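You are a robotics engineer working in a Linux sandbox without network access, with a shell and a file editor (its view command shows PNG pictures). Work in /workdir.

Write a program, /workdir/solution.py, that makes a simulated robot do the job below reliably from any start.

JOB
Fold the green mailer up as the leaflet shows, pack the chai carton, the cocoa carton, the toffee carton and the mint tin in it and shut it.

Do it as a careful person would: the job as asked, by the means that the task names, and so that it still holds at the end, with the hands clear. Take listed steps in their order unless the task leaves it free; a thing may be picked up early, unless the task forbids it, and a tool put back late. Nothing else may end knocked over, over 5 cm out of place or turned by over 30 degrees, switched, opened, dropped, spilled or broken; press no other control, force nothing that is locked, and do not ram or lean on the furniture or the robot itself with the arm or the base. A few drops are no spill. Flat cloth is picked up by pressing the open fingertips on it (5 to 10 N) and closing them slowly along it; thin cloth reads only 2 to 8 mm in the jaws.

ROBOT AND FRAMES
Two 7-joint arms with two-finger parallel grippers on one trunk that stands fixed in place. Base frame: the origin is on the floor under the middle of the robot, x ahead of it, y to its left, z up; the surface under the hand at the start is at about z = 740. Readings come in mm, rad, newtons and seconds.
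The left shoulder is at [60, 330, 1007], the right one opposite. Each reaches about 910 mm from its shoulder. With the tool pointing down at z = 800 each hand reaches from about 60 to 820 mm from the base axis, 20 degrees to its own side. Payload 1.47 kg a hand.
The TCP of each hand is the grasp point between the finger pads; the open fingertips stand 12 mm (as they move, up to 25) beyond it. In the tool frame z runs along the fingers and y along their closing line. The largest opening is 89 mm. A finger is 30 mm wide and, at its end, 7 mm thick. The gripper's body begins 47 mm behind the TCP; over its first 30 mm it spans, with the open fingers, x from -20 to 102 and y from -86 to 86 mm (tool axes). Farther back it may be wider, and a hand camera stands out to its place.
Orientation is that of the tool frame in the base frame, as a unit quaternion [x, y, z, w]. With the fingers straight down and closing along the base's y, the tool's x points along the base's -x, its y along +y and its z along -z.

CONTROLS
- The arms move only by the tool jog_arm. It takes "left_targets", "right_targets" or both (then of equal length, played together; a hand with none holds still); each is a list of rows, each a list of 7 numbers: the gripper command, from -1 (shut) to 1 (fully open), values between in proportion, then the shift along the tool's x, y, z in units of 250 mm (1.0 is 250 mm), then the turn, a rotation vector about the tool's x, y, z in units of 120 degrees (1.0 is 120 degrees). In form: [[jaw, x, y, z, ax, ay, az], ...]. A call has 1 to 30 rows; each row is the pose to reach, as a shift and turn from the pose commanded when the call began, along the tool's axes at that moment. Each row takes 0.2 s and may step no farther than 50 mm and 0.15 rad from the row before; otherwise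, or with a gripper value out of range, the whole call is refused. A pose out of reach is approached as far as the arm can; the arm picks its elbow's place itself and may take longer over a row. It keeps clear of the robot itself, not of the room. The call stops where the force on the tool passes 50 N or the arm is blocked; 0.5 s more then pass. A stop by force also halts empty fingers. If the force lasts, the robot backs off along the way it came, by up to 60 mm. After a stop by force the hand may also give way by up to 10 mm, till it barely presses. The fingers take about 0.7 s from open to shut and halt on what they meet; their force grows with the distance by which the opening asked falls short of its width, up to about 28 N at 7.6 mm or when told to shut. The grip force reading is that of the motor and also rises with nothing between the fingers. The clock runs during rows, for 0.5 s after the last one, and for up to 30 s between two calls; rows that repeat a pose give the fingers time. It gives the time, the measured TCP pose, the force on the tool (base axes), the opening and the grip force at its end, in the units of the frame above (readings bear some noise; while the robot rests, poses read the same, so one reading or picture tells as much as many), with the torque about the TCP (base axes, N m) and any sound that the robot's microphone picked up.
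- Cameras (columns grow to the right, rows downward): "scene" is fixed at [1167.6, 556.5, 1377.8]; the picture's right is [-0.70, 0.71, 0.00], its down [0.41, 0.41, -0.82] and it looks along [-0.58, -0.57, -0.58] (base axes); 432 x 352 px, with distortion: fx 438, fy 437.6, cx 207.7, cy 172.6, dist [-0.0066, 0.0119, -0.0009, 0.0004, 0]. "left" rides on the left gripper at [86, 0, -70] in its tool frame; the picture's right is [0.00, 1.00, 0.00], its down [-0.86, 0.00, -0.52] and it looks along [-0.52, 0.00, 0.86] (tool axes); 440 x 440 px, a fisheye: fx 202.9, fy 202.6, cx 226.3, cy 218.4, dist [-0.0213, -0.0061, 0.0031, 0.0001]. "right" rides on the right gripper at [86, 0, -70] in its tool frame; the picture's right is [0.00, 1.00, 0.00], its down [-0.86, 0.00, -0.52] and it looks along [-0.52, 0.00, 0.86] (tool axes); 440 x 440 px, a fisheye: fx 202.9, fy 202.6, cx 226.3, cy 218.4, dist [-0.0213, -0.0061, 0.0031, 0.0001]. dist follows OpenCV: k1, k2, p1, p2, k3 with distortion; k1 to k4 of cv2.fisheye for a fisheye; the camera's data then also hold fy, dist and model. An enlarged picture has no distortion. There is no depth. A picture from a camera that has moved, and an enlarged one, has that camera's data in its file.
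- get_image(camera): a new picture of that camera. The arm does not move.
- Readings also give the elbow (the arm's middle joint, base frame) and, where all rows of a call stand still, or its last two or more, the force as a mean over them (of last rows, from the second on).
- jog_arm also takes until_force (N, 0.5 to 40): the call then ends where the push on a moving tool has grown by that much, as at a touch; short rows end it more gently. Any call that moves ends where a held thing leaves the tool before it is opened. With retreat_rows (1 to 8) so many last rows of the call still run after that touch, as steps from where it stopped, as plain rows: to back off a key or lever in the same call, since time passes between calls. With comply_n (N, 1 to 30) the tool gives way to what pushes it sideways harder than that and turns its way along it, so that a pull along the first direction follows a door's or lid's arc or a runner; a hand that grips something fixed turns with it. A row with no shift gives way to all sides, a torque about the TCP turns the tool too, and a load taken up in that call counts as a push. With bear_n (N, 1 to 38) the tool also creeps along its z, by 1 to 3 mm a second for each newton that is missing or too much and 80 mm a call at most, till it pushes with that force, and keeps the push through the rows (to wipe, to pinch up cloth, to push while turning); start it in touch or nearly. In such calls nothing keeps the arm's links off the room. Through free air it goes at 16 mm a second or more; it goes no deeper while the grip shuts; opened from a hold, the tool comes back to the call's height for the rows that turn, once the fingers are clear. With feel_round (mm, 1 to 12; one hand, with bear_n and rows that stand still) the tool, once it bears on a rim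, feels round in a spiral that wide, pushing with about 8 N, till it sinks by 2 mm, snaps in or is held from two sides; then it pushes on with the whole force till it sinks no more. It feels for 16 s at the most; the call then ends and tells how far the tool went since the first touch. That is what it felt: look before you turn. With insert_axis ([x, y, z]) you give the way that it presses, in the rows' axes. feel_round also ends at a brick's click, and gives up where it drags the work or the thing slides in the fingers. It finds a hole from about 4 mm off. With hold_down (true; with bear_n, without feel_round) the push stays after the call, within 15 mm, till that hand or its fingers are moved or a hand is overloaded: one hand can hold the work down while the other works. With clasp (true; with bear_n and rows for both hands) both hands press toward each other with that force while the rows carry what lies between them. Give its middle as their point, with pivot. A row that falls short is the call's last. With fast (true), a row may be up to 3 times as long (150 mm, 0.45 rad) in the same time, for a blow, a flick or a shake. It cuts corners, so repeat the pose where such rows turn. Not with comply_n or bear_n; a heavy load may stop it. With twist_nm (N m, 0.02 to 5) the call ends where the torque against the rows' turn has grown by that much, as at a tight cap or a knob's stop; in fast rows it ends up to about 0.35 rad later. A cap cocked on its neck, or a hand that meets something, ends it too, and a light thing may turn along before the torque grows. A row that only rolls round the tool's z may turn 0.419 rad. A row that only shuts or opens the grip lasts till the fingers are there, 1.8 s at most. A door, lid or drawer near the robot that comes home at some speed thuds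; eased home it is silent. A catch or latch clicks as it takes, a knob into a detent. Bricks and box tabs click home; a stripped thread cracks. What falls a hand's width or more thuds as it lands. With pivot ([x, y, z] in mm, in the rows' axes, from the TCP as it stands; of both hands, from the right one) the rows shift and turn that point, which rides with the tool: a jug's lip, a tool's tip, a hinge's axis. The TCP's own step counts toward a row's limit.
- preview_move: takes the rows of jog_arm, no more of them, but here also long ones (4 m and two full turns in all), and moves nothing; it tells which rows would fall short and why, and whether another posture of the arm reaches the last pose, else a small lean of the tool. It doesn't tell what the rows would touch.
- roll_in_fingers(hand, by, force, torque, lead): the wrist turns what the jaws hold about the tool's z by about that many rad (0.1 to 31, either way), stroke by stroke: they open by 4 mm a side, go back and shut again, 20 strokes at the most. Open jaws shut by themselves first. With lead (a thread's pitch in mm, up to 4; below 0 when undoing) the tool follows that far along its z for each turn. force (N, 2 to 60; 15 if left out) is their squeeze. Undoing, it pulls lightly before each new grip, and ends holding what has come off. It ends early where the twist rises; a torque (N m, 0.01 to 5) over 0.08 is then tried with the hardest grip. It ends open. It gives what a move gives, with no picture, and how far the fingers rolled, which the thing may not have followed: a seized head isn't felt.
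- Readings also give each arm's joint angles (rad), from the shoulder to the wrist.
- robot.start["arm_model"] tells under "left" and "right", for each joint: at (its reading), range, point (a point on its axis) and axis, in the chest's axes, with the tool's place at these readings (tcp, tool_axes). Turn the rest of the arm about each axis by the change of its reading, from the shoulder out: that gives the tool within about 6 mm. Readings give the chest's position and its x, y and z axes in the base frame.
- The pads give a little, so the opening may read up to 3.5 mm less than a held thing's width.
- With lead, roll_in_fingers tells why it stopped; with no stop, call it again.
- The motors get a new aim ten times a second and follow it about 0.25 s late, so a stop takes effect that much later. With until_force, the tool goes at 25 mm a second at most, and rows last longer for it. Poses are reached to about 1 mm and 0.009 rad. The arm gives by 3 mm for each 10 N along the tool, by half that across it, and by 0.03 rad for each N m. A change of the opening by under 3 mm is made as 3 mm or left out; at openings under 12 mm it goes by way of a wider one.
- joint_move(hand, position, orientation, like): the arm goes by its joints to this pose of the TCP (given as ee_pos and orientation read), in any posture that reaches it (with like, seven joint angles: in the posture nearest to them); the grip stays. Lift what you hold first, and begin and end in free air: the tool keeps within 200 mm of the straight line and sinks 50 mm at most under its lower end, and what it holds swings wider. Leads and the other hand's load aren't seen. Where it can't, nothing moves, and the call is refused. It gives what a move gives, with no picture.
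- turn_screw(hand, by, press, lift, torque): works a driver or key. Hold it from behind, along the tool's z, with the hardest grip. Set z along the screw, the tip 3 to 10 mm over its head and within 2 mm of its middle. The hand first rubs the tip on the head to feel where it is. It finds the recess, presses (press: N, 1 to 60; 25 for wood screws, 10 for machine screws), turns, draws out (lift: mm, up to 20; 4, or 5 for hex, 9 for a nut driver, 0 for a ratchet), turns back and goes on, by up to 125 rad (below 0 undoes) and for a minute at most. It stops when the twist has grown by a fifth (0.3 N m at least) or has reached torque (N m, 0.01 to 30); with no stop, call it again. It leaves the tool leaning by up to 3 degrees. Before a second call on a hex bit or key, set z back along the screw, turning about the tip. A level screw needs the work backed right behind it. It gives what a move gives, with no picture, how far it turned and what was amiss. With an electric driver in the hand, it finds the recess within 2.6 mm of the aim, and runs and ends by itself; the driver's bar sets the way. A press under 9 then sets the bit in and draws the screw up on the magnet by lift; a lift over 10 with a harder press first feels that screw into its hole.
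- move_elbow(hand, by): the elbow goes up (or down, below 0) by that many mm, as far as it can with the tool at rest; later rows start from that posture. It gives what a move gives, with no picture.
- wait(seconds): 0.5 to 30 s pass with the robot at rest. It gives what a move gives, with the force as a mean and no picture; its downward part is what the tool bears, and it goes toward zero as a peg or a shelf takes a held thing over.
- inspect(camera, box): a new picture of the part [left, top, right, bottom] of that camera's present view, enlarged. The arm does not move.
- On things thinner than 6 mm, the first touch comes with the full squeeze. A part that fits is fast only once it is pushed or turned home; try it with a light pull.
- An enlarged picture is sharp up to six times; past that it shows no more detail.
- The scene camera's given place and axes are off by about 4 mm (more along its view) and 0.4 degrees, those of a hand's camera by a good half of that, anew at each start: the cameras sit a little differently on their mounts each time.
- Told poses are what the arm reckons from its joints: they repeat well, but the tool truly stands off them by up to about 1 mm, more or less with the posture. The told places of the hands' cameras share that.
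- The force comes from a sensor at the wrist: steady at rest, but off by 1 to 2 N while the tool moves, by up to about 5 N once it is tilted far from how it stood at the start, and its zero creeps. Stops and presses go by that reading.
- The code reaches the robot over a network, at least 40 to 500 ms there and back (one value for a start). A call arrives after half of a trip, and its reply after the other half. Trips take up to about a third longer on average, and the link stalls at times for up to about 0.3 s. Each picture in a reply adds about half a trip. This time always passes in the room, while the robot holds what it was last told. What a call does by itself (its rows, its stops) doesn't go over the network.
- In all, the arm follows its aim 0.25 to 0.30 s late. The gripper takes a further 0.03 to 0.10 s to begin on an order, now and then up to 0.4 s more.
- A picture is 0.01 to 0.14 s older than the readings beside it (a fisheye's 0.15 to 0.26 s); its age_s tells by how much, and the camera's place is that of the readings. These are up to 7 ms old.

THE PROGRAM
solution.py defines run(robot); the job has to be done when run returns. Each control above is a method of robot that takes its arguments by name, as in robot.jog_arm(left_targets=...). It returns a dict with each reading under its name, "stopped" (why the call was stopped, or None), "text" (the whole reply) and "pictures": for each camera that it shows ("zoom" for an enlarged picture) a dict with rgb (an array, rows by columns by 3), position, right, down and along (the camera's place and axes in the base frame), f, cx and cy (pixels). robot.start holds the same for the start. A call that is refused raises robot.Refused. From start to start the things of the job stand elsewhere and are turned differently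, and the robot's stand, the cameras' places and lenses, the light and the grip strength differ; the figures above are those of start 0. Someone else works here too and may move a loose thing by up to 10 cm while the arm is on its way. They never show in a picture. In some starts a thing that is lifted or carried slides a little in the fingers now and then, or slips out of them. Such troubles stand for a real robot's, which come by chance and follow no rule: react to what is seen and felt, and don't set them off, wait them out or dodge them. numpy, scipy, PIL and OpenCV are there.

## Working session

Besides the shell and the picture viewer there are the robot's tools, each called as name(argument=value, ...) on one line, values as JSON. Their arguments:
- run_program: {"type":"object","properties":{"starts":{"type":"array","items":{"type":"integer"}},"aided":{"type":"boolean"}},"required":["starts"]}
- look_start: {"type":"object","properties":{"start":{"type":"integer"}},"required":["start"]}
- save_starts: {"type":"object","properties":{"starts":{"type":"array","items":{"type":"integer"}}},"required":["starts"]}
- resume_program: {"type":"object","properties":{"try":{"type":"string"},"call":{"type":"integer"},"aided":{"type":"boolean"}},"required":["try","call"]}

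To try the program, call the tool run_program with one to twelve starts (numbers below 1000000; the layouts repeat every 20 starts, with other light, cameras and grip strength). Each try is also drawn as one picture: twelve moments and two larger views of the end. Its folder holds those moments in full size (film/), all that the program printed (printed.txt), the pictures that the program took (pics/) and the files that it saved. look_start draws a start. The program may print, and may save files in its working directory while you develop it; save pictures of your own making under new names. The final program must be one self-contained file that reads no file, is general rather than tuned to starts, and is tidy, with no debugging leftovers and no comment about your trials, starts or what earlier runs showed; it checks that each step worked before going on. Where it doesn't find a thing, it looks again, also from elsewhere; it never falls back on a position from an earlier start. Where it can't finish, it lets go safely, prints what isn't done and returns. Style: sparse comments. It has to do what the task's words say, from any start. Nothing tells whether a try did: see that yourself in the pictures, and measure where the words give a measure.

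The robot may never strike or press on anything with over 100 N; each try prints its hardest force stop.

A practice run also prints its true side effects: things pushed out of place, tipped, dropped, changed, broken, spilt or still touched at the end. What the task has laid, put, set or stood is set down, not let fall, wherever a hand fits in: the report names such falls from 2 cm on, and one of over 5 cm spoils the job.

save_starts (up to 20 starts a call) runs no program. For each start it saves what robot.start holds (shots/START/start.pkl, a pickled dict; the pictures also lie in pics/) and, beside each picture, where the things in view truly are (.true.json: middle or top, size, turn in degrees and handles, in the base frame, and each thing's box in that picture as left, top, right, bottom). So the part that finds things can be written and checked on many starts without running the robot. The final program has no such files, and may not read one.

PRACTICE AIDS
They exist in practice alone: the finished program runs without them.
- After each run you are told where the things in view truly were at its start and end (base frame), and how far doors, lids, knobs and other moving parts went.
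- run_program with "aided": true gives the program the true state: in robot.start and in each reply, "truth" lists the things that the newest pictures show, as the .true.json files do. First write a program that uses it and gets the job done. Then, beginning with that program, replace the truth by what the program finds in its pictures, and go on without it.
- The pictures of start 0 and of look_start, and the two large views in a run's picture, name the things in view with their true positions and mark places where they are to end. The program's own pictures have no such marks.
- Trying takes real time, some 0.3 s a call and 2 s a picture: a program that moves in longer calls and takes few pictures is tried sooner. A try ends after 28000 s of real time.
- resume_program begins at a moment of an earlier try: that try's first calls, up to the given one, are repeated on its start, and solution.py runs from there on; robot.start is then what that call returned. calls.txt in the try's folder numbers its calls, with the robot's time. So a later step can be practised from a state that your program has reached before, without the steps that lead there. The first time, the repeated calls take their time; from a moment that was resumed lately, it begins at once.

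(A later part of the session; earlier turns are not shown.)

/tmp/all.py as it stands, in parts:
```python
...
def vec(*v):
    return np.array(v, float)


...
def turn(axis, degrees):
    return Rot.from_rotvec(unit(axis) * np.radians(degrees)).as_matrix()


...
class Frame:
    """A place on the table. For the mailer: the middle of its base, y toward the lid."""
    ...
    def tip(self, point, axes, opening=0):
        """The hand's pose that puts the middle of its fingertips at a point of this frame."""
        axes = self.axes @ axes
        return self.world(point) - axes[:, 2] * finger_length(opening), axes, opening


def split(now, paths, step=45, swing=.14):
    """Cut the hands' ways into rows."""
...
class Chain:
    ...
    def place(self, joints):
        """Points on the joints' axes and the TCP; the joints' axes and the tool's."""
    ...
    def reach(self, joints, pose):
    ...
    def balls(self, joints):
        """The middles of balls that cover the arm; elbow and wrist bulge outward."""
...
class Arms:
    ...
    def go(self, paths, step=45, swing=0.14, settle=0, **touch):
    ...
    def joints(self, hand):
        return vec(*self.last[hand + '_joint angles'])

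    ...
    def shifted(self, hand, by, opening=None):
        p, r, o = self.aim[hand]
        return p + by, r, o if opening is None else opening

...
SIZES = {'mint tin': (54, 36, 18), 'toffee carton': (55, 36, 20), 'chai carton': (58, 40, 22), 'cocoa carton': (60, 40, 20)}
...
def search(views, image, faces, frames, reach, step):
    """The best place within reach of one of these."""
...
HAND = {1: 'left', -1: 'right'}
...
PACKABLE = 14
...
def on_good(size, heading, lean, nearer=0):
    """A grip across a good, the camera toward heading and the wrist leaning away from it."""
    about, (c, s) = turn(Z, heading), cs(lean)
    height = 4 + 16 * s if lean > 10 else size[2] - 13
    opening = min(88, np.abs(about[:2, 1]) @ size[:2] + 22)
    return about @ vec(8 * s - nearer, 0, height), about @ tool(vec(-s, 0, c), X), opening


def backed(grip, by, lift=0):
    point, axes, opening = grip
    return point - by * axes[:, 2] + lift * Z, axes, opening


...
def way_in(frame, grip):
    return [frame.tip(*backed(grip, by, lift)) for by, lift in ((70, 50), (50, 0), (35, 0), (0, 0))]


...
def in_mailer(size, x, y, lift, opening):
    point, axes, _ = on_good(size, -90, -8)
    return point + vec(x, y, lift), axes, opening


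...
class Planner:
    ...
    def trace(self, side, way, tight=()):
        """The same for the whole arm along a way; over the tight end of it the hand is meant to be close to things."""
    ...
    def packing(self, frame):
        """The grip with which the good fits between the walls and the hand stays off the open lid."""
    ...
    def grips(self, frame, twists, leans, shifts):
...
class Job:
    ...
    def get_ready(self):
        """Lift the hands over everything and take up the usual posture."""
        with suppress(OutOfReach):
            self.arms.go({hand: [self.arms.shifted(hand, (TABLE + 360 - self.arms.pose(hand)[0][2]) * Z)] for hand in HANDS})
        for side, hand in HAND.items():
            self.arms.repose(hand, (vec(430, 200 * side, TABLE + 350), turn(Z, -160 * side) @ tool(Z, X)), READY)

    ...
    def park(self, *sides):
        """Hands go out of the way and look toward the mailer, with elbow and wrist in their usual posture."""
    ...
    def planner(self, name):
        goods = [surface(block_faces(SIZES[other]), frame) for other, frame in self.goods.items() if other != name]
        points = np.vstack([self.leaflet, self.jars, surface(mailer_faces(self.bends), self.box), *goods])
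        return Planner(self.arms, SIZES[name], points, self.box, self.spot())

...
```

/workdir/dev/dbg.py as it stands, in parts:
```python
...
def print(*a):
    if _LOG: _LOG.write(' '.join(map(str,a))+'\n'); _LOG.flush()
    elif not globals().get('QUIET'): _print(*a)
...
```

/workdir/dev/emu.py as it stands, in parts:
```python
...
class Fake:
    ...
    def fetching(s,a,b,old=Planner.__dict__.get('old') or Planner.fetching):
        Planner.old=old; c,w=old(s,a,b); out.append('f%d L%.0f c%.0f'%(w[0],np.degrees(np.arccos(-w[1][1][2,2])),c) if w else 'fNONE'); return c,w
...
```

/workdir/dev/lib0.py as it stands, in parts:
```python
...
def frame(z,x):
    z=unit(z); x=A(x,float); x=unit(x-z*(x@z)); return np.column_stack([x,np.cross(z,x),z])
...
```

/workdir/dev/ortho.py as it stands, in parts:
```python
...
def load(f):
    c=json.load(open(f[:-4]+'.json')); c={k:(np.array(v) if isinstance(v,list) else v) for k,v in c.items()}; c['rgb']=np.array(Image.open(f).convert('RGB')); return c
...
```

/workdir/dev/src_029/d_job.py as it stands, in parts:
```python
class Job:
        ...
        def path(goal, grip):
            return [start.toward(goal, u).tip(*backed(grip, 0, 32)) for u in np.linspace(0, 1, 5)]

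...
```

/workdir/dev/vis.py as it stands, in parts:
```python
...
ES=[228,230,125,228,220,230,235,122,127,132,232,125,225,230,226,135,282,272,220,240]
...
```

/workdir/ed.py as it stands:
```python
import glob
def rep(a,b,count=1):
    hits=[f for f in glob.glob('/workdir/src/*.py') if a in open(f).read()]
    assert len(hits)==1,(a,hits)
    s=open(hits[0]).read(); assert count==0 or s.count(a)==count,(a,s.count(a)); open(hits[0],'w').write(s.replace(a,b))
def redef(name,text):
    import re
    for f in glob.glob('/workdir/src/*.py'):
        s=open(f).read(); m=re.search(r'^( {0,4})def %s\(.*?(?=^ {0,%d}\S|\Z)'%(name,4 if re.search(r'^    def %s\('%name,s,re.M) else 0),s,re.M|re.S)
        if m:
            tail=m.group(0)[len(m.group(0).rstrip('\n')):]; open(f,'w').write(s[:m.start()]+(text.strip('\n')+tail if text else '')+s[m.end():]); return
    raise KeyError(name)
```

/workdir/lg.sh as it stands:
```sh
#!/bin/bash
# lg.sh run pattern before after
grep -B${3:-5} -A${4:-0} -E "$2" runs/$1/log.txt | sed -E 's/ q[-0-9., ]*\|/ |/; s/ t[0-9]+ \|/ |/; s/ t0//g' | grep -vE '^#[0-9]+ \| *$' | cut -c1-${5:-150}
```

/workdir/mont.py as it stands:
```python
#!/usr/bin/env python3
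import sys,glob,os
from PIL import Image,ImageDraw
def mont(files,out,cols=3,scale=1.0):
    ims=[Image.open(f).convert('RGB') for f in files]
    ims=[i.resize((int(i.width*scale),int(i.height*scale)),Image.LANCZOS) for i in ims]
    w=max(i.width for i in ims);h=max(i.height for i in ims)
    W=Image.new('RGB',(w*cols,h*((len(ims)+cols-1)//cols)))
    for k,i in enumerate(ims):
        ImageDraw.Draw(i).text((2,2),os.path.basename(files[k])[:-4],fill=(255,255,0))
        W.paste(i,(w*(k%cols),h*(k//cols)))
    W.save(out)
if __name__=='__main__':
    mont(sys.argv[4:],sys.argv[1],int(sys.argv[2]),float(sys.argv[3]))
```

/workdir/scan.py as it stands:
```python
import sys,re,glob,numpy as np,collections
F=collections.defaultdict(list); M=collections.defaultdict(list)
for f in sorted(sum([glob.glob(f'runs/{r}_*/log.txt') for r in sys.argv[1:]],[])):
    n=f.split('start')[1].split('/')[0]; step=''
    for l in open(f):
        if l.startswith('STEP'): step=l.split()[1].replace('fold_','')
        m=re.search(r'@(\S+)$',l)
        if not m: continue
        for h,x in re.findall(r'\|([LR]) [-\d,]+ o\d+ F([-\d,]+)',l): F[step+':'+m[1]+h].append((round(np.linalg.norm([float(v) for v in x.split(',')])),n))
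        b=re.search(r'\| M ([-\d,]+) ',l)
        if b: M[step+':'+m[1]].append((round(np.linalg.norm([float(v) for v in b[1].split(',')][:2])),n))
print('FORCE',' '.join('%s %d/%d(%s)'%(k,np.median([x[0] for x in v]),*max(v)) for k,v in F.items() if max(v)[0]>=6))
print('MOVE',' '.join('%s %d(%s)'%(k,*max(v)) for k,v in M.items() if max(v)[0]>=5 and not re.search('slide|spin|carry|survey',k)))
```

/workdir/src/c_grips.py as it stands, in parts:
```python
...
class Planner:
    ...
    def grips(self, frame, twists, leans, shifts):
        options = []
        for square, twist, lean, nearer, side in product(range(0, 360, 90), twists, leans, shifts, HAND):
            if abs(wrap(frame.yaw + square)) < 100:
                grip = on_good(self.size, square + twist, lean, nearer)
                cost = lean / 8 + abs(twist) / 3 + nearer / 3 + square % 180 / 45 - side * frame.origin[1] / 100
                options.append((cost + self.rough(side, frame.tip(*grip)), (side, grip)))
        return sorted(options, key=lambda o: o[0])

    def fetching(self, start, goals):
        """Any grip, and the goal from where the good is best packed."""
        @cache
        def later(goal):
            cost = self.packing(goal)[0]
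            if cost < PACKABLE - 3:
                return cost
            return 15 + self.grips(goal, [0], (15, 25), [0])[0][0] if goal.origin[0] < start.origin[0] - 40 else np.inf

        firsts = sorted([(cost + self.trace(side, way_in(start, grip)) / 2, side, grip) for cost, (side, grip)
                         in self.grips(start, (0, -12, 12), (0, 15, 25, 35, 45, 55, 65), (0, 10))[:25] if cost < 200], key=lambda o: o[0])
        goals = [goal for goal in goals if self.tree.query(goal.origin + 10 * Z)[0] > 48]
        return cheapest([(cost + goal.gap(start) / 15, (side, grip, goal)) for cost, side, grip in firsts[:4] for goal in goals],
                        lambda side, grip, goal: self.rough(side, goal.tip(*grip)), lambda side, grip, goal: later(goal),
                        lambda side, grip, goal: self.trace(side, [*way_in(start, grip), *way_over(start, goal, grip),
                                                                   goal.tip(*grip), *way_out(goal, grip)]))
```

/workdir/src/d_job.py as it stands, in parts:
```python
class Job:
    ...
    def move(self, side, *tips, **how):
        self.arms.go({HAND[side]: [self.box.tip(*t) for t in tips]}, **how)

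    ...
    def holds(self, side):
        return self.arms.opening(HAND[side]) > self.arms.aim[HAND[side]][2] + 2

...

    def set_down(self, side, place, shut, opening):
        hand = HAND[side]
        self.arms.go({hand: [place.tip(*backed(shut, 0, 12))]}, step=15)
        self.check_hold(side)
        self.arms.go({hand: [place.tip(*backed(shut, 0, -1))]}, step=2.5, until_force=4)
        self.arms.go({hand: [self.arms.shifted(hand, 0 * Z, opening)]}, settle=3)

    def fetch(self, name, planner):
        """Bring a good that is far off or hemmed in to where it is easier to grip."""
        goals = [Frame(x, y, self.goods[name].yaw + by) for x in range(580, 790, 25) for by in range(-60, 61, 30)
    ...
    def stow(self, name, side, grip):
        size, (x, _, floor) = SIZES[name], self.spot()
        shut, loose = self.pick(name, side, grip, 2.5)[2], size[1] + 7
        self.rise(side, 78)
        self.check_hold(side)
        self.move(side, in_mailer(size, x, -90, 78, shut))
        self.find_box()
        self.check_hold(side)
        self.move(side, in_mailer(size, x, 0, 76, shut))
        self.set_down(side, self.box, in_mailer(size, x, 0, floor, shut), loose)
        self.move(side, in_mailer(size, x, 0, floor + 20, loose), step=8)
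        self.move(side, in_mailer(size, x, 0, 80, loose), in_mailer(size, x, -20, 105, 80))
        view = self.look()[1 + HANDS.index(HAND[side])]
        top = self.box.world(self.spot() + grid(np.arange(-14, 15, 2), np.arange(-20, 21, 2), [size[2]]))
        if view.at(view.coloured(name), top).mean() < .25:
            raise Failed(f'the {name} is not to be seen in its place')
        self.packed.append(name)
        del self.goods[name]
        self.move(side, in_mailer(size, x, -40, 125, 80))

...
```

```bash
cd /workdir; python3 scan.py 043; for r in runs/043_*; do echo == $r $(grep -E 'retry|leant|FAILED' $r/log.txt | cut -c1-120); done; ./lg.sh 043_start516 FAILED 16 1 150; ls runs/043_start516/pics/*.png | tail -5; python3 mont.py /tmp/m.png 3 1 $(ls runs/043_start516/pics/*.png | grep -v zoom | tail -3)
```

```text
FORCE front:spin+10L 8/10(516) front:spin+10R 9/10(512) front:spin+7R 1/8(512) front:slide+6L 3/9(1009) front:slide+7L 6/12(518) front:raise_wall+2L 3/6(518) front:raise_wall+7L 10/20(510) front:raise_wall+10L 14/18(512) back:raise_wall+2L 3/6(513) back:raise_wall+7L 7/12(513) right:roll_side+21L 3/7(512) right:seat_tab+3L 2/6(512) right:seat_tab+5R 9/20(517) left:seat_tab+5L 5/13(517) left:level_side+5L 7/12(517) left:level_side+5R 8/14(517) shut:lower_lid+20R 5/12(518) shut:lower_lid+21R 2/13(518) right:fold_ear+8L 8/8(513)
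MOVE back:raise_wall+2 13(518) right:roll_side+11 22(1009) right:roll_side+21 5(1009) left:roll_side+24 5(516) shut:lower_lid+21 6(518)
== runs/043_start1009
== runs/043_start510 retry stow the cocoa carton has been moved
== runs/043_start512
== runs/043_start513 retry stow the mint tin has been moved
== runs/043_start514
== runs/043_start516 retry fetch the mint tin has been moved retry fetch no hand gets at the mint tin retry fetch no hand gets at the mint tin retry fetch no hand gets at the mint tin retry fetch no hand gets at the mint tin retry fetch no hand gets at the mint tin retry fetch no hand gets at the mint tin retry fetch no hand gets at the mint tin retry fetch no hand gets at the mint tin FAILED no hand gets at the mint tin
== runs/043_start517 retry stow a good slipped out of the fingers
== runs/043_start518
  SEE #260 toffee carton 923,232,115 s0.00 err 0.2,-0.4,-0.2
  SEE #260 chai carton 850,75,135 s0.00 err -0.1,-0.8,-0.5
  SEE #260 cocoa carton 791,-54,54 s0.00 err -0.9,-1.8,-0.5
#261 |L 270,-115,269 o89 |R -458,-148,358 o87 |    @park+8
fetch mint tin
retry fetch no hand gets at the mint tin
#262 |L 271,-115,269 o89 |    @park+8
#263 |L 34,-278,179 o89 |R -225,-276,179 o87 |    @find_goods+5
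#264 |    @find_goods+6
  SEE #267 mint tin 920,-263,155 s0.00 err -1.7,-0.9,0.3
  SEE #267 toffee carton 923,231,114 s0.00 err -0.1,-0.6,-0.5
  SEE #267 chai carton 850,75,135 s0.00 err -0.4,-1.3,0.1
  SEE #267 cocoa carton 791,-54,54 s0.00 err -1.1,-1.8,-0.4
#268 |L 271,-115,268 o89 |R -458,-149,357 o87 F-1,0,0 |    @park+8
fetch mint tin
retry fetch no hand gets at the mint tin
FAILED no hand gets at the mint tin
END 469,133,90 s0.45 err -0.8,-0.0,-0.5 E279 M 0,-1,1 91 leaf 588,-276 mint -399,-449,9 155 toff 95,-455,10 -65 chai -60,-380,11 135 coco -188,-321,10
runs/043_start516/pics/292_right.png
runs/043_start516/pics/297_scene.png
runs/043_start516/pics/298_left.png
runs/043_start516/pics/299_right.png
runs/043_start516/pics/301_zoom.png
```

View /tmp/m.png

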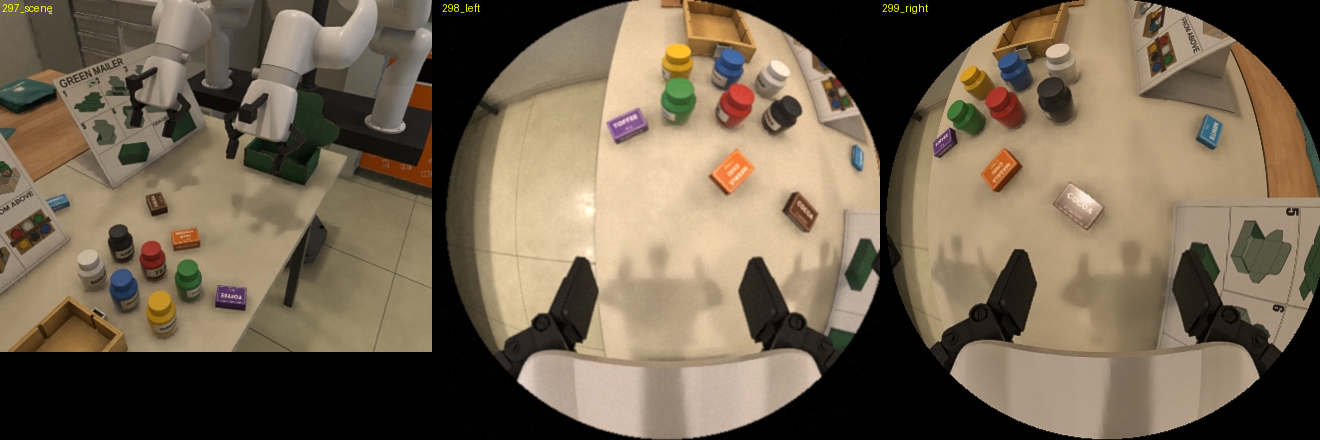

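```bash
cd /workdir && cat > /tmp/t.py <<'E'
import re,glob,numpy as np
out=[];N=0
for f in sorted(glob.glob('runs/0[234]*/log.txt')):
    t=open(f).read()
    if 'STEP pack' not in t: continue
    N+=1; last={}; pend=None
    for l in t.split('\n'):
        m=re.search(r'SEE #\d+ (\w+) \w+ ([-\d,]+) s',l)
        if m:
            p=np.array(m[2].split(','),float)
            if pend and pend[0]==m[1]:
                d=p-pend[1]; out.append('%s %s %.0f,%.0f d%.0f@%.0f r%.0f'%(f.split('start')[1].split('/')[0],m[1][:2],*p[:2],np.hypot(*d[:2]),np.degrees(np.arctan2(d[1],d[0])),(d[2]+90)%180-90)); pend=None
            last.setdefault(m[1],p)
        m=re.search(r'retry \w+ the (\w+) \w+ (has been moved|is not square)',l)
        if m and m[1] in last: pend=(m[1],last[m[1]])
print(N,'; '.join(out))
E
python3 /tmp/t.py; cat emu.sh; sed -n 1,200p dev/emu.py | cut -c1-220
```

```text
66 200 to 853,-138 d99@-70 r-1; 203 to 599,-102 d196@-151 r-29; 207 to 809,-117 d7@180 r-11; 207 co 722,-55 d86@-154 r3; 305 mi 846,-204 d66@-132 r1; 332 mi 677,-137 d65@173 r11; 333 ch 732,126 d86@-173 r-1; 336 ch 769,65 d81@-173 r-30; 404 mi 723,156 d118@129 r32; 415 to 785,-330 d93@-43 r-4; 510 co 747,-93 d119@-129 r0; 513 mi 693,143 d128@100 r1; 516 mi 920,-263 d99@-52 r0
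#!/bin/bash
a=();b=();i=0; for n in "$@"; do if ((i++%2)); then a+=($n); else b+=($n); fi; done
(python3 dev/emu.py $O ${a[@]} > /tmp/e1.txt 2>&1 &  python3 dev/emu.py $O ${b[@]} > /tmp/e2.txt 2>&1; wait); cat /tmp/e1.txt /tmp/e2.txt | sort -n | sed -E 's/fetch //g; s/ lean / L/g; s/ to [-0-9,]+ cost / c/g' | cut -c1-600
# kinematic stand-in for the robot: truth instead of vision; prints the least clearances per step.  emu.py [-v] layouts
import sys,pickle; sys.path.insert(0,'/workdir/dev')
from vis import *
import vis
HB=np.array([(0,0,-200,45),(0,0,-150,48),(0,0,-100,45),(85,0,-85,30),(-35,0,-100,22),(0,40,-65,25),(0,-40,-65,25),(0,0,-10,20)])
class Fake:
    class Refused(Exception): pass
    def __init__(s,n):
        s.start=pickle.load(open(f'/workdir/shots/{n}/start.pkl','rb')); s.L=dict(s.start); s.t=0; s.T=truth(n); s.C={h:Chain(s.start['arm_model'][h],1007*Z) for h in HANDS}; s.W={}
        l=s.T.get('leaflet',dict(centre=vec(560,ES[n%20]-550,873),yaw=180)); g=grid(np.arange(-210,211,10),np.arange(-155,156,10)).reshape(-1,2); s.leaf=l['centre']+20*Y+(g[:,:1]*X+g[:,1:]*vec(0,-.5,.866))@turn(Z,l['yaw'
        s.P={h:(vec(*s.L[h+'_ee_pos']),Rot.from_quat(s.L[h+'_orientation']).as_matrix()) for h in HANDS}
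    def low(s,k,v):
        if v<s.W.get(k,(1e9,))[0]:
            f=sys._getframe(); st=[]
            while f: st.append((f.f_code.co_name,f.f_lineno)); f=f.f_back
            s.W[k]=v,[x for x in st if x[0] not in('low','put','jog_arm','go','move','joint_move','repose','rise')][0][0]
    def body(s,h):
        p,R=s.P[h]; B=s.C[h].balls(np.array(s.L[h+'_joint angles'])); return np.vstack([B,p+HB[:,:3]@R.T]),np.r_[[48]*len(B),HB[:,3]]
    def put(s,h,p,R,q=None):
        q=s.C[h].reach(np.array(s.L[h+'_joint angles'] if q is None else q),(p,R))
        if q is None: s.low(h[0]+'REACH',-1); q=np.array(s.L[h+'_joint angles'])
        s.P[h]=p,R; s.L.update({h+'_joint angles':q,h+'_ee_pos':p,h+'_orientation':Rot.from_matrix(R).as_quat()})
        B,r=s.body(h); s.low(h[0]+'leaf',(s.tree.query(B)[0]-r).min()); [s.low(h[0]+'lim%d'%(i+1),55*v) for i,v in enumerate(np.abs(q-s.C[h].range).min(0))]; s.low(h[0]+'J4',100*(q[3]-.45))
        on=(B[:,1]<s.E+30)&(B[:,0]>280); on[-3:]=0
        if on.any(): s.low(h[0]+'table',(B[on,2]-r[on]).min()-TABLE)
        if s.job.box: s.low(h[0]+'box',s.box.query(B[:-7])[0].min()-48)
        (A,a),(B,b)=s.body('left'),s.body('right'); s.low('arms',(np.linalg.norm(A[:,None]-B,axis=-1)-a[:,None]-b).min())
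    def joint_move(s,hand,position,orientation,like):
        C=s.C[hand]; q=np.array(like); P,A=C.place(q); R=Rot.from_quat(orientation).as_matrix()
        for pose in split({0:(P[7],Rot.from_matrix(A[7:].T).as_matrix(),0)},{0:[(vec(*position),R,0)]})[0]: q=C.reach(q,pose)
        for u in np.linspace(s.L[hand+'_joint angles'],q,10): P,A=C.place(u); s.put(hand,P[7],A[7:].T,u)
        s.put(hand,vec(*position),R); s.t+=2; return dict(s.L)
    def wait(s,seconds): s.t+=seconds; return dict(s.L)
    def jog_arm(s,**k):
        n=max(len(v) for v in k.values() if isinstance(v,list)); s.t+=.8+.2*n; P0=dict(s.P)
        if s.job.box: s.box=cKDTree(surface(mailer_faces(s.job.bends),s.job.box))
        for i in range(n):
            for h in HANDS:
                if h+'_targets' in k:
                    w=np.array(k[h+'_targets'][i]); p,R=P0[h]; p=p+R@w[1:4]*250; s.put(h,p,R@Rot.from_rotvec(w[4:]*np.radians(120)).as_matrix())
                    o=(w[0]+1)*44.5; s.L[h+'_opening']=o+(4 if round(o+5.5,3) in(36,40,54,55,58,60) else (8 if len(s.job.bends)>9 else 3) if o<1 else 0); s.L[h+'_ft_force']=[0,0,max(0,743+58*(('wing',-1) in s.job.bends a
        if V: _p(sys._getframe(2).f_code.co_name,sys._getframe(3).f_code.co_name,*[h[0]+str(np.round(s.L[h+'_joint angles'],1)) for h in HANDS if h+'_targets' in k])
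        s.L.update(stopped=None,text='heard: click',time=s.t); return dict(s.L)
_p=print; V='-v' in sys.argv
def play(n,change=None):
    r=Fake(n); T=r.T; r.E=ES[n%20]+3; j=r.job=Job(r); out=[]; fr=lambda g:Frame(*T[g]['centre'][:2],T[g]['yaw'])
    if change: change(T)
    class W:
        def __getattr__(s,n): return lambda *a:np.ones(3)
    vis.__dict__.update(print=lambda *a:out.append(' '.join(map(str,a)).replace(' carton','').replace(' tin','')) if a[0] in('fetch','retry') else 0,
        find_blank=lambda v:fr('green mailer'),refine=lambda v,i,f,frame,*a,**k:frame,find_table_edge=lambda *a:r.E,find_leaflet=lambda *a:r.leaf[::3],find_mailer=lambda v,f,e:e,find_bend=lambda v,f,b,p:b.get(p,0),
        find_good=lambda v,g,s,near=None:near or fr(g),find_jars=lambda *a:np.array([vec((950 if n%20==16 else 900)+i,r.E-126-85*k,740)+turn(Z,a)@vec(26,0,z) for i in (0,80) for k in range(3) for a in range(0,360,30) for
    j.look=lambda:[W()]*3; sl=j.slide
    def slide(shift): sl(shift); j.box=Frame(*(j.box.origin+shift*min(1,110/np.linalg.norm(shift)))[:2],j.box.yaw)
    j.slide=slide; t=time.time()
    def fetching(s,a,b,old=Planner.__dict__.get('old') or Planner.fetching):
        Planner.old=old; c,w=old(s,a,b); out.append('f%d L%.0f c%.0f'%(w[0],np.degrees(np.arccos(-w[1][1][2,2])),c) if w else 'fNONE'); return c,w
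    Planner.fetching=fetching
    for _,step in STEPS:
        r.W={}
        if '-s' in sys.argv and step.__name__=='fold_back': break
        if '-n' in sys.argv and step.__name__=='pack': j.park(1,-1); continue
        try: step(j)
        except Failed as e: out.append('FAILED %s'%e)
        bad=['%s %.0f@%s'%(k,*v) for k,v in r.W.items() if v[0]<(8 if 'lim' in k or 'J4' in k else 20)]
        if bad: out.append('[%s: %s]'%(step.__name__,', '.join(bad)))
    _p(n,'; '.join(out),'%.0fs'%(time.time()-t),flush=True)
if __name__=='__main__':
    for n in sys.argv[1:]:
        if n[0]!='-': play(int(n))
```

```bash
cd /workdir && nproc && cat > dev/mc.py <<'E'
# how often a moved good defeats the planner
import sys; sys.path.insert(0,'/workdir/dev')
from emu import *
from multiprocessing import Pool
TRAY={('front',0):90,('back',0):90,**{(n,s):90 for n in ('outer','top','inner','front ear','back ear') for s in (1,-1)}}
def setup(n):
    r=Fake(n); r.E=ES[n%20]+3; j=r.job=Job(r); j.edge=r.E; j.leaflet=r.leaf[::3]
    j.jars=np.array([vec((950 if n%20==16 else 900)+i,r.E-126-85*k,740)+turn(Z,a)@vec(26,0,z) for i in (0,80) for k in range(3) for a in range(0,360,30) for z in range(10,81,14)])
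    j.get_ready(); y=min(135,r.E-115); j.box=Frame(485-y/7,y,90); j.bends=dict(TRAY); j.park(1,-1)
    j.goods={g:Frame(*r.T[g]['centre'][:2],r.T[g]['yaw']) for g in SIZES}
    return r,j
def one(a):
    n,k,seed=a; rng=np.random.default_rng([n,k,seed]); r,j=setup(n); names=list(SIZES); g=names[k]
    j.packed=names[:k]; [j.goods.pop(x) for x in j.packed]; P=j.planner(g); f=j.goods[g]
    for _ in range(50):
        p=f.origin+turn(Z,rng.uniform(0,360))@X*rng.uniform(60,100)
        if P.tree.query(p+10*Z)[0]>42 and p[1]<r.E-35: break
    j.goods[g]=f=Frame(*p[:2],f.yaw+rng.uniform(-20,20))
    d=min(np.linalg.norm(p-vec(60,s*330,1007)) for s in (1,-1))
    if d<850 and p[1]>r.E-400: return n,k,*p[:2],f.yaw,d,0
    return n,k,*p[:2],f.yaw,d,cost(j,g)
def cost(j,g):
    P=j.planner(g); c=P.packing(j.goods[g])[0]
    if c<PACKABLE: return c
    goals=[Frame(x,y,j.goods[g].yaw+by) for x in range(580,790,25) for by in range(-60,61,30) for y in np.arange(j.leaflet[:,1].max()+80,j.edge-50,30)]
    return P.fetching(j.goods[g],goals)[0]
if __name__=='__main__':
    R=np.array(Pool(2).map(one,[(n,k,s) for n in range(20) for k in range(4) for s in range(5)],4)); np.save('/tmp/mc.npy',R)
    print(len(R),[(t,int((R[:,-1]>=t).sum())) for t in (30,60,100,200)])
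    print('; '.join('%d/%d %.0f,%.0f,%.0f d%.0f c%.0f'%tuple(r) for r in R if r[-1]>=90))
E
time OMP_NUM_THREADS=1 timeout 570 python3 dev/mc.py
```

```text
2
400 [(30, 47), (60, 29), (100, 20), (200, 17)]
0/0 951,-161,-56 d945 c200; 5/0 926,-206,-98 d915 c99; 7/2 961,-315,-131 d940 c200; 8/3 963,-278,95 d943 c200; 8/3 956,-329,93 d935 c200; 8/3 953,-237,98 d937 c200; 9/2 919,88,117 d932 c200; 9/3 879,-265,-140 d864 c129; 10/2 939,177,169 d932 c200; 11/2 962,81,-82 d973 c200; 11/2 967,80,-99 d978 c200; 11/2 984,80,-77 d993 c200; 11/2 958,88,-96 d967 c200; 11/2 991,86,-63 d999 c200; 14/1 917,185,-78 d909 c129; 14/1 939,178,-107 d931 c200; 16/0 936,-206,142 d924 c200; 16/0 805,-256,170 d795 c200; 16/0 932,-248,147 d915 c200; 16/1 1017,244,-76 d997 c200; 18/1 898,-160,-120 d896 c103
real	4m46.087s
user	9m13.299s
sys	0m0.467s
```

```bash
cd /workdir && grep -h "END" runs/029_start71/log.txt | tail -1 | cut -c1-200; cat > /tmp/t.py <<'E'
import sys; sys.path.insert(0,'/workdir/dev')
from mc import *
R=np.load('/tmp/mc.npy'); C=[(16,0,922,-262,155,902,200)]+[r for r in R if r[-1]>=100 and r[-2]<950]
def two(c):
    n,k=int(c[0]),int(c[1]); r,j=setup(n); names=list(SIZES); g=names[k]; j.packed=names[:k]; [j.goods.pop(x) for x in j.packed]; f=j.goods[g]=Frame(*c[2:5]); P=j.planner(g)
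    best=[]
    for tw,lean,sh in product((0,-12,12,-24,24),(25,35,45,55,65,72),(0,10,18)):
        for cst,(side,grip) in P.grips(f,[tw],[lean],[sh]):
            if cst<200: best.append((round(min(999,cst+P.trace(side,way_in(f,grip))/2)),round(cst),tw,lean,sh))
    return '%d/%d %.0f,%.0f,%.0f d%.0f c%.0f'%tuple(c)+str(sorted(best)[:2])
print('\n'.join(Pool(2).map(two,C)))
r,j=setup(0); ch=j.arms.chains['right']; print(ch.range.round(2).tolist())
for j4 in (.3,.4,.45,.5,.6,.7,.8):
    P,A=ch.place(vec(0,1,0,j4,0,1,0)); print(j4,np.linalg.norm(P[4]-P[1]).round(1),end='; ')
E
OMP_NUM_THREADS=1 python3 /tmp/t.py
```

```text
END 474,-1,91 s0.43 err -0.6,0.4,-0.5 E130 M -0,-1,1 91 t0 mint 28,-1,12 1 t0 toff -26,-0,13 0 t0 chai 78,-508,11 -76 t0 coco 10,-343,10 172 t0 bw=90 fw=89 lbe=90 lfe=89 liw=99 low=90 lwt=80 rbe=90 rf
16/0 922,-262,155 d902 c200[(145, 64, 0, 45, 18), (202, 74, 0, 55, 18)]
0/0 951,-161,-56 d945 c200[]
7/2 961,-315,-131 d940 c200[]
8/3 963,-278,95 d943 c200[]
8/3 956,-329,93 d935 c200[]
8/3 953,-237,98 d937 c200[]
9/2 919,88,117 d932 c200[]
9/3 879,-265,-140 d864 c129[(19, 15, -24, 45, 0), (21, 14, -24, 35, 10)]
10/2 939,177,169 d932 c200[(86, 57, 0, 55, 18), (999, 54, -12, 65, 18)]
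14/1 917,185,-78 d909 c129[(44, 37, -24, 55, 18), (47, 41, -24, 55, 10)]
14/1 939,178,-107 d931 c200[(999, 50, -12, 72, 18), (999, 54, 0, 65, 18)]
16/0 936,-206,142 d924 c200[(153, 55, 24, 55, 18), (220, 59, 24, 65, 18)]
16/0 805,-256,170 d795 c200[(49, 21, -12, 72, 18), (51, 23, -12, 65, 18)]
16/0 932,-248,147 d915 c200[(203, 65, 12, 55, 18), (211, 70, 12, 55, 10)]
18/1 898,-160,-120 d896 c103[(45, 37, 24, 55, 18), (45, 37, 24, 65, 18)]
[[-3.05, -2.02, -3.05, -0.05, -3.05, -1.66, -3.05], [3.05, 2.06, 3.05, 3.16, 3.05, 3.11, 3.05]]
0.3 648.0; 0.4 648.8; 0.45 648.6; 0.5 648.0; 0.6 645.6; 0.7 641.6; 0.8 636.0; 
```

```bash
cd /workdir && python3 - <<'E'
from ed import *
rep("cost = lean / 8 + abs(twist) / 3 + nearer / 3 + square % 180 / 45 - side * frame.origin[1] / 100","cost = lean / 8 + abs(twist / 7.5) ** 3 + (nearer / 6.5) ** 3 + square % 180 / 45 - side * frame.origin[1] / 100")
rep('''        firsts = sorted([(cost + self.trace(side, way_in(start, grip)) / 2, side, grip) for cost, (side, grip)
                         in self.grips(start, (0, -12, 12), (0, 15, 25, 35, 45, 55, 65), (0, 10))[:25] if cost < 200], key=lambda o: o[0])
''','''        grips = self.grips(start, range(-24, 25, 12), (0, *range(15, 66, 10)), (0, 10, 18))[:50]
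        firsts = sorted([(cost + self.trace(side, way_in(start, grip)) / 2, side, grip)
                         for cost, (side, grip) in grips if cost < 200], key=lambda o: o[0])
''')
E
cat > /tmp/t.py <<'E'
import sys; sys.path.insert(0,'/workdir/dev')
from mc import *
R=np.load('/tmp/mc.npy'); C=[(16,0,922,-262,155,902,200)]+[r for r in R if r[-1]>=60 and r[-2]<935]
def two(c):
    n,k=int(c[0]),int(c[1]); r,j=setup(n); names=list(SIZES); g=names[k]; j.packed=names[:k]; [j.goods.pop(x) for x in j.packed]; f=j.goods[g]=Frame(*c[2:5]); t=time.time()
    return '%d/%d %.0f,%.0f,%.0f d%.0f c%.0f'%tuple(c)+'->%.0f %.0fs'%(cost(j,g),time.time()-t)
print('; '.join(Pool(2).map(two,C)))
r,j=setup(16); f=j.goods['mint tin']=Frame(922,-262,155); P=j.planner('mint tin')
for lean in (45,55):
  for tw in (0,-12):
    grip=on_good(SIZES['mint tin'],180+tw,lean,18); ch=j.arms.chains['right']; q=j.arms.joints('right'); o=[]
    for pose in split(j.arms.aim,{'right':way_in(f,grip)})['right']:
        q=ch.reach(q,pose)
        if q is None: break
        d=P.tree.query(ch.balls(q))[0]; o.append('%.0f@%d'%(d.min(),d.argmin()%8))
    print(lean,tw,*o,q.round(1) if q is not None else '')
E
OMP_NUM_THREADS=1 python3 /tmp/t.py
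```

```text
16/0 922,-262,155 d902 c200->200 7s; 0/0 880,-234,-73 d868 c67->67 24s; 5/0 921,-241,-100 d906 c78->79 7s; 5/0 926,-206,-98 d915 c99->84 6s; 5/0 880,-242,-87 d867 c71->72 19s; 7/2 934,-319,-119 d914 c68->69 12s; 9/2 919,88,117 d932 c200->200 0s; 9/3 879,-265,-140 d864 c129->65 10s; 10/1 780,-255,156 d771 c84->84 23s; 10/2 939,177,169 d932 c200->175 19s; 14/1 914,192,-82 d906 c87->74 7s; 14/1 917,185,-78 d909 c129->101 15s; 14/1 939,178,-107 d931 c200->200 0s; 16/0 921,-143,159 d921 c85->86 11s; 16/0 936,-206,142 d924 c200->200 0s; 16/0 805,-256,170 d795 c200->200 39s; 16/0 932,-248,147 d915 c200->200 0s; 17/1 907,-122,88 d912 c61->61 9s; 18/1 898,-160,-120 d896 c103->103 20s
45 0 286@6 243@6 201@6 162@6 127@6 104@6 99@6 105@6 86@6 68@6 59@6 39@6 [ 0.4  1.5 -0.8  0.7  0.4  0.5  0.7]
45 -12 290@6 252@6 216@6 183@6 153@6 134@6 128@6 136@6 150@1 128@1 102@1 69@1 
55 0 281@6 234@6 187@6 141@6 104@6 84@6 86@6 92@6 74@6 56@6 48@6 29@6 [ 0.6  1.6 -1.   0.9  0.4  0.3  0.9]
55 -12 286@6 245@6 204@6 166@6 136@6 118@6 118@6 132@6 149@6 130@6 112@6 102@6 
```

```bash
cd /workdir && for f in $(grep -l "slipped" runs/0[34]*/log.txt); do echo == $f; grep -B2 "slipped" $f | sed -E 's/ q[-0-9., ]*\|/ |/; s/ t[0-9]+ \|/ |/' | cut -c1-190; done; grep -h "left the tool" runs/04*/log.txt | sed -E 's/.*(stopped in row [0-9]+).*@/\1 @/' | cut -c1-100 | sort | uniq -c
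```

```text
== runs/032_start28/log.txt
#221 |   
  SEE #224 box 465,18,90 s0.41 err 0.5,1.7,-0.3 gap 2.7 1.2s
retry the toffee carton slipped out of the fingers
== runs/035_start203/log.txt
#244 |   
  SEE #247 box 470,114,90 s0.37 err -2.0,-1.1,0.0 gap 0.6 1.2s
retry stow a good slipped out of the fingers
== runs/040_start328/log.txt
#323 |   
  SEE #326 box 485,12,90 s0.36 err 0.8,-1.5,0.3 gap 0.3 1.8s
retry stow a good slipped out of the fingers
== runs/043_start517/log.txt
#291 |    @stow+6
  SEE #294 box 467,133,91 s0.30 err -0.0,-1.3,-0.1 gap 0.4 2.1s
retry stow a good slipped out of the fingers
      1 #321 t533 |R -36,-93,85 o35 F-2,-0,1 T-0,-23,-3 q0.9,0.7,-0.5,1.4,0.4,1.2,0.3 | coco -75,-122,10 163
      1 #406 t659 |L -0,-16,101 o40 F1,-1,2 |R -96,-4,58 o50 F-1,0,2 q-0.4,0.6,0.9,1.8,-0.3,1.3,2.2 | lid=43
      1 #411 t665 |L -0,-21,88 o39 F1,-0,2 |R -95,-5,58 o50 F-1,1,2 q | lid=53 stopped in row 2 (left hand):
      1 #416 t688 |L 0,-6,117 o44 F-0,1,2 |R -96,-4,58 o50 F-1,1,2 q-0.3,0.2,0.8,2.1,-0.1,1.0,2.1 | lid=28 t
      1 #425 t711 |L 0,-22,90 o39 F-0,-0,1 |R -97,-4,58 o49 F-3,1,3 q | lid=54 stopped in row 2 (left hand):
      1 #435 t746 |L -0,-6,117 o44 F0,2,1 |R -96,-5,58 o50 F-1,-1,1 q-0.5,0.3,1.0,2.0,-0.3,1.0,2.2 | toff -2
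      1 stopped in row 1 @lower_lid+20
      3 stopped in row 1 @lower_lid+21
      1 stopped in row 1 @raise_wall+7
      1 stopped in row 15 @roll_side+23
      1 stopped in row 2 @leave_corner+2
      7 stopped in row 2 @lower_lid+21
      2 stopped in row 3 @lower_lid+21
      6 stopped in row 4 @lower_lid+21
      1 stopped in row 4 @stow+5
      1 stopped in row 5 @lower_lid+21
      1 stopped in row 6 @fold_wing+11
```

```bash
cd /workdir && for f in 032_start28 035_start203 040_start328 043_start517; do echo == $f; grep -B6 "slipped" runs/$f/log.txt | head -4 | sed -E 's/ q[-0-9., ]*\|/ |/; s/\(.*hand\).*measured one//' | cut -c1-230; done; grep -h "left the tool" runs/04*/log.txt | grep -E "raise_wall|roll_side" | cut -c1-330
```

```text
== 032_start28
#217 t333 |R -283,-263,85 o29 F-0,-0,1 | toff -282,-262,10 115 t0  stopped in row 2  
#218 t334 |  stopped in row 1  
#219 t336 |R -284,-263,85 o29 |   
#220 t339 |R -27,-88,87 o29 |   
== 035_start203
#240 t368 |R -215,-126,7 o34 F0,-1,0 |   
#241 t369 |R -216,-126,85 o34 F0,-1,0 | toff -217,-128,90 134 t0   
#242 t371 |R -26,-89,85 o30 | toff -37,-93,10 178 t0  stopped in row 6  ['heard: thud']
#243 t372 |   
== 040_start328
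#319 t529 |R -249,-244,7 o38 F-1,-0,0 | coco -252,-244,12 96 t0   
#320 t530 |R -249,-243,85 o38 F-1,-0,0 T7,-16,2 | coco -251,-244,90 96 t1   
#321 t533 |R -36,-93,85 o35 F-2,-0,1 T-0,-23,-3 | coco -75,-122,10 163 t0  stopped in row 11  
#322 t534 |R -30,-89,85 o35 F-1,-0,1 T-0,-19,-2 |   
== 043_start517
#287 t472 |L -78,-185,9 o38 | chai -78,-187,13 3 t0    @pick+12
#288 t474 |L -77,-184,86 o38 F0,-0,-1 | chai -77,-186,90 3 t0    @stow+3
#289 t475 |L 17,-99,87 o34 F-0,-1,0 | chai -39,-159,11 2 t0  stopped in row 4  ['heard: thud'] @stow+5
#290 t476 |L 30,-89,87 o34 |    @stow+5
#85 t125 |L 74,29,22 o3 F0,1,4 T-22,-1,-3 q | bw=136 row=-4 stopped in row 1 (left hand): the held thing left the tool; the commanded pose is now the measured one  @raise_wall+7
#169 t282 |L 72,-7,24 o38 F1,0,0 q1.0,0.4,-0.8,2.2,0.4,0.8,-0.2 | riw=42 rwt=99 stopped in row 15 (left hand): the held thing left the tool; the commanded pose is now the measured one  @roll_side+23
```

```bash
cd /workdir && python3 - <<'E'
from ed import *
redef('set_down','''
    def set_down(self, side, place, shut, opening):
        """Lower a good till it stands and let go; a hand that has lost it goes no lower."""
        hand = HAND[side]
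        for lift, how in ((18, dict(step=15)), (-1, dict(step=2.5, until_force=4))):
            if self.holds(side):
                self.arms.go({hand: [place.tip(*backed(shut, 0, lift))]}, **how)
        self.arms.go({hand: [self.arms.shifted(hand, 0 * Z, opening)]}, settle=3)
''')
rep('''        self.move(side, in_mailer(size, x, 0, floor + 20, loose), step=8)
''','''        self.arms.go({HAND[side]: [self.arms.shifted(HAND[side], 20 * Z)]}, step=8)
''')
E
sed -n '/def stow/,/def pack/p' src/d_job.py; grep -h -B1 -A3 "@set_down+4" runs/043_start514/log.txt | sed -E 's/ q[-0-9., ]*\|/ |/; s/\(.*hand\).*measured one//; s/ t[0-9]+ \|/ |/' | cut -c1-130 | tail -11
```

```text
    def stow(self, name, side, grip):
        size, (x, _, floor) = SIZES[name], self.spot()
        shut, loose = self.pick(name, side, grip, 2.5)[2], size[1] + 7
        self.rise(side, 78)
        self.check_hold(side)
        self.move(side, in_mailer(size, x, -90, 78, shut))
        self.find_box()
        self.check_hold(side)
        self.move(side, in_mailer(size, x, 0, 76, shut))
        self.set_down(side, self.box, in_mailer(size, x, 0, floor, shut), loose)
        self.arms.go({HAND[side]: [self.arms.shifted(HAND[side], 20 * Z)]}, step=8)
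        self.move(side, in_mailer(size, x, 0, 80, loose), in_mailer(size, x, -20, 105, 80))
        view = self.look()[1 + HANDS.index(HAND[side])]
        top = self.box.world(self.spot() + grid(np.arange(-14, 15, 2), np.arange(-20, 21, 2), [size[2]]))
        if view.at(view.coloured(name), top).mean() < .25:
            raise Failed(f'the {name} is not to be seen in its place')
        self.packed.append(name)
        del self.goods[name]
        self.move(side, in_mailer(size, x, -40, 125, 80))

    def pack(self):
#328 |L -7,-267,28 o58 F1,-2,-1 T16,8,4 | coco -11,-259,25 -63 t0    @set_down+2
#329 |L -8,-267,15 o58 F1,-2,-0 T18,9,5 | coco -11,-259,12 -63 t0    @set_down+4
#330 |L -9,-263,19 o82 F0,-2,-0 T17,5,7 | coco -11,-259,10 -64 t0    @set_down+5
#331 |L -14,-254,159 o82 F0,-2,0 T17,7,5 |    @fetch+11
#332 |    @fetch+12
--
#351 |L -31,1,42 o38 F0,0,-1 | coco -31,-2,47 -180 t0    @set_down+2
#352 |L -31,1,29 o38 F0,0,-1 | coco -31,-2,34 -180 t0    @set_down+4
#353 |L -30,1,30 o47 |    @set_down+5
#354 |L -30,1,49 o47 F0,1,-0 |    @stow+10
#355 |L -30,-18,112 o80 F0,1,-0 |    @stow+11
```

```bash
cd /workdir && OMP_NUM_THREADS=1 timeout 560 ./emu.sh 0 5 7 8 9 10 11 14 16 18 2>&1 | cut -c1-170; cat src/*.py > solution.py; python3 -m py_compile solution.py; rm -rf dev/src_044; cp -r src dev/src_044
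```

```text
0 [survey: rlim7 7@get_ready]; f-1 L45 c23; f-1 L35 c29; f1 L45 c21; f-1 L15 c7 17s
5 f-1 L45 c47; f-1 L0 c2; f-1 L15 c14; f1 L25 c8 15s
7 f-1 L0 c-2; f-1 L35 c25; f-1 L45 c42; f1 L45 c16 25s
8 f-1 L25 c12; f-1 L45 c25 9s
9 f-1 L15 c3; f-1 L25 c10; f1 L45 c19; f-1 L25 c20 10s
10 f-1 L15 c12; f-1 L25 c8; f1 L35 c19; f-1 L65 c21; [pack: rtable 13@pick] 20s
11 f-1 L0 c3; f1 L55 c79; f1 L35 c19 17s
14 f-1 L35 c13; f1 L35 c18; f-1 L25 c18; f1 L55 c16 14s
16 f-1 L45 c69; f1 L45 c80; f1 L55 c16; f-1 L35 c14; [pack: rleaf 12@pick, rbox 17@set_down] 29s
18 f-1 L15 c5; f-1 L35 c13; f-1 L35 c16 8s
```

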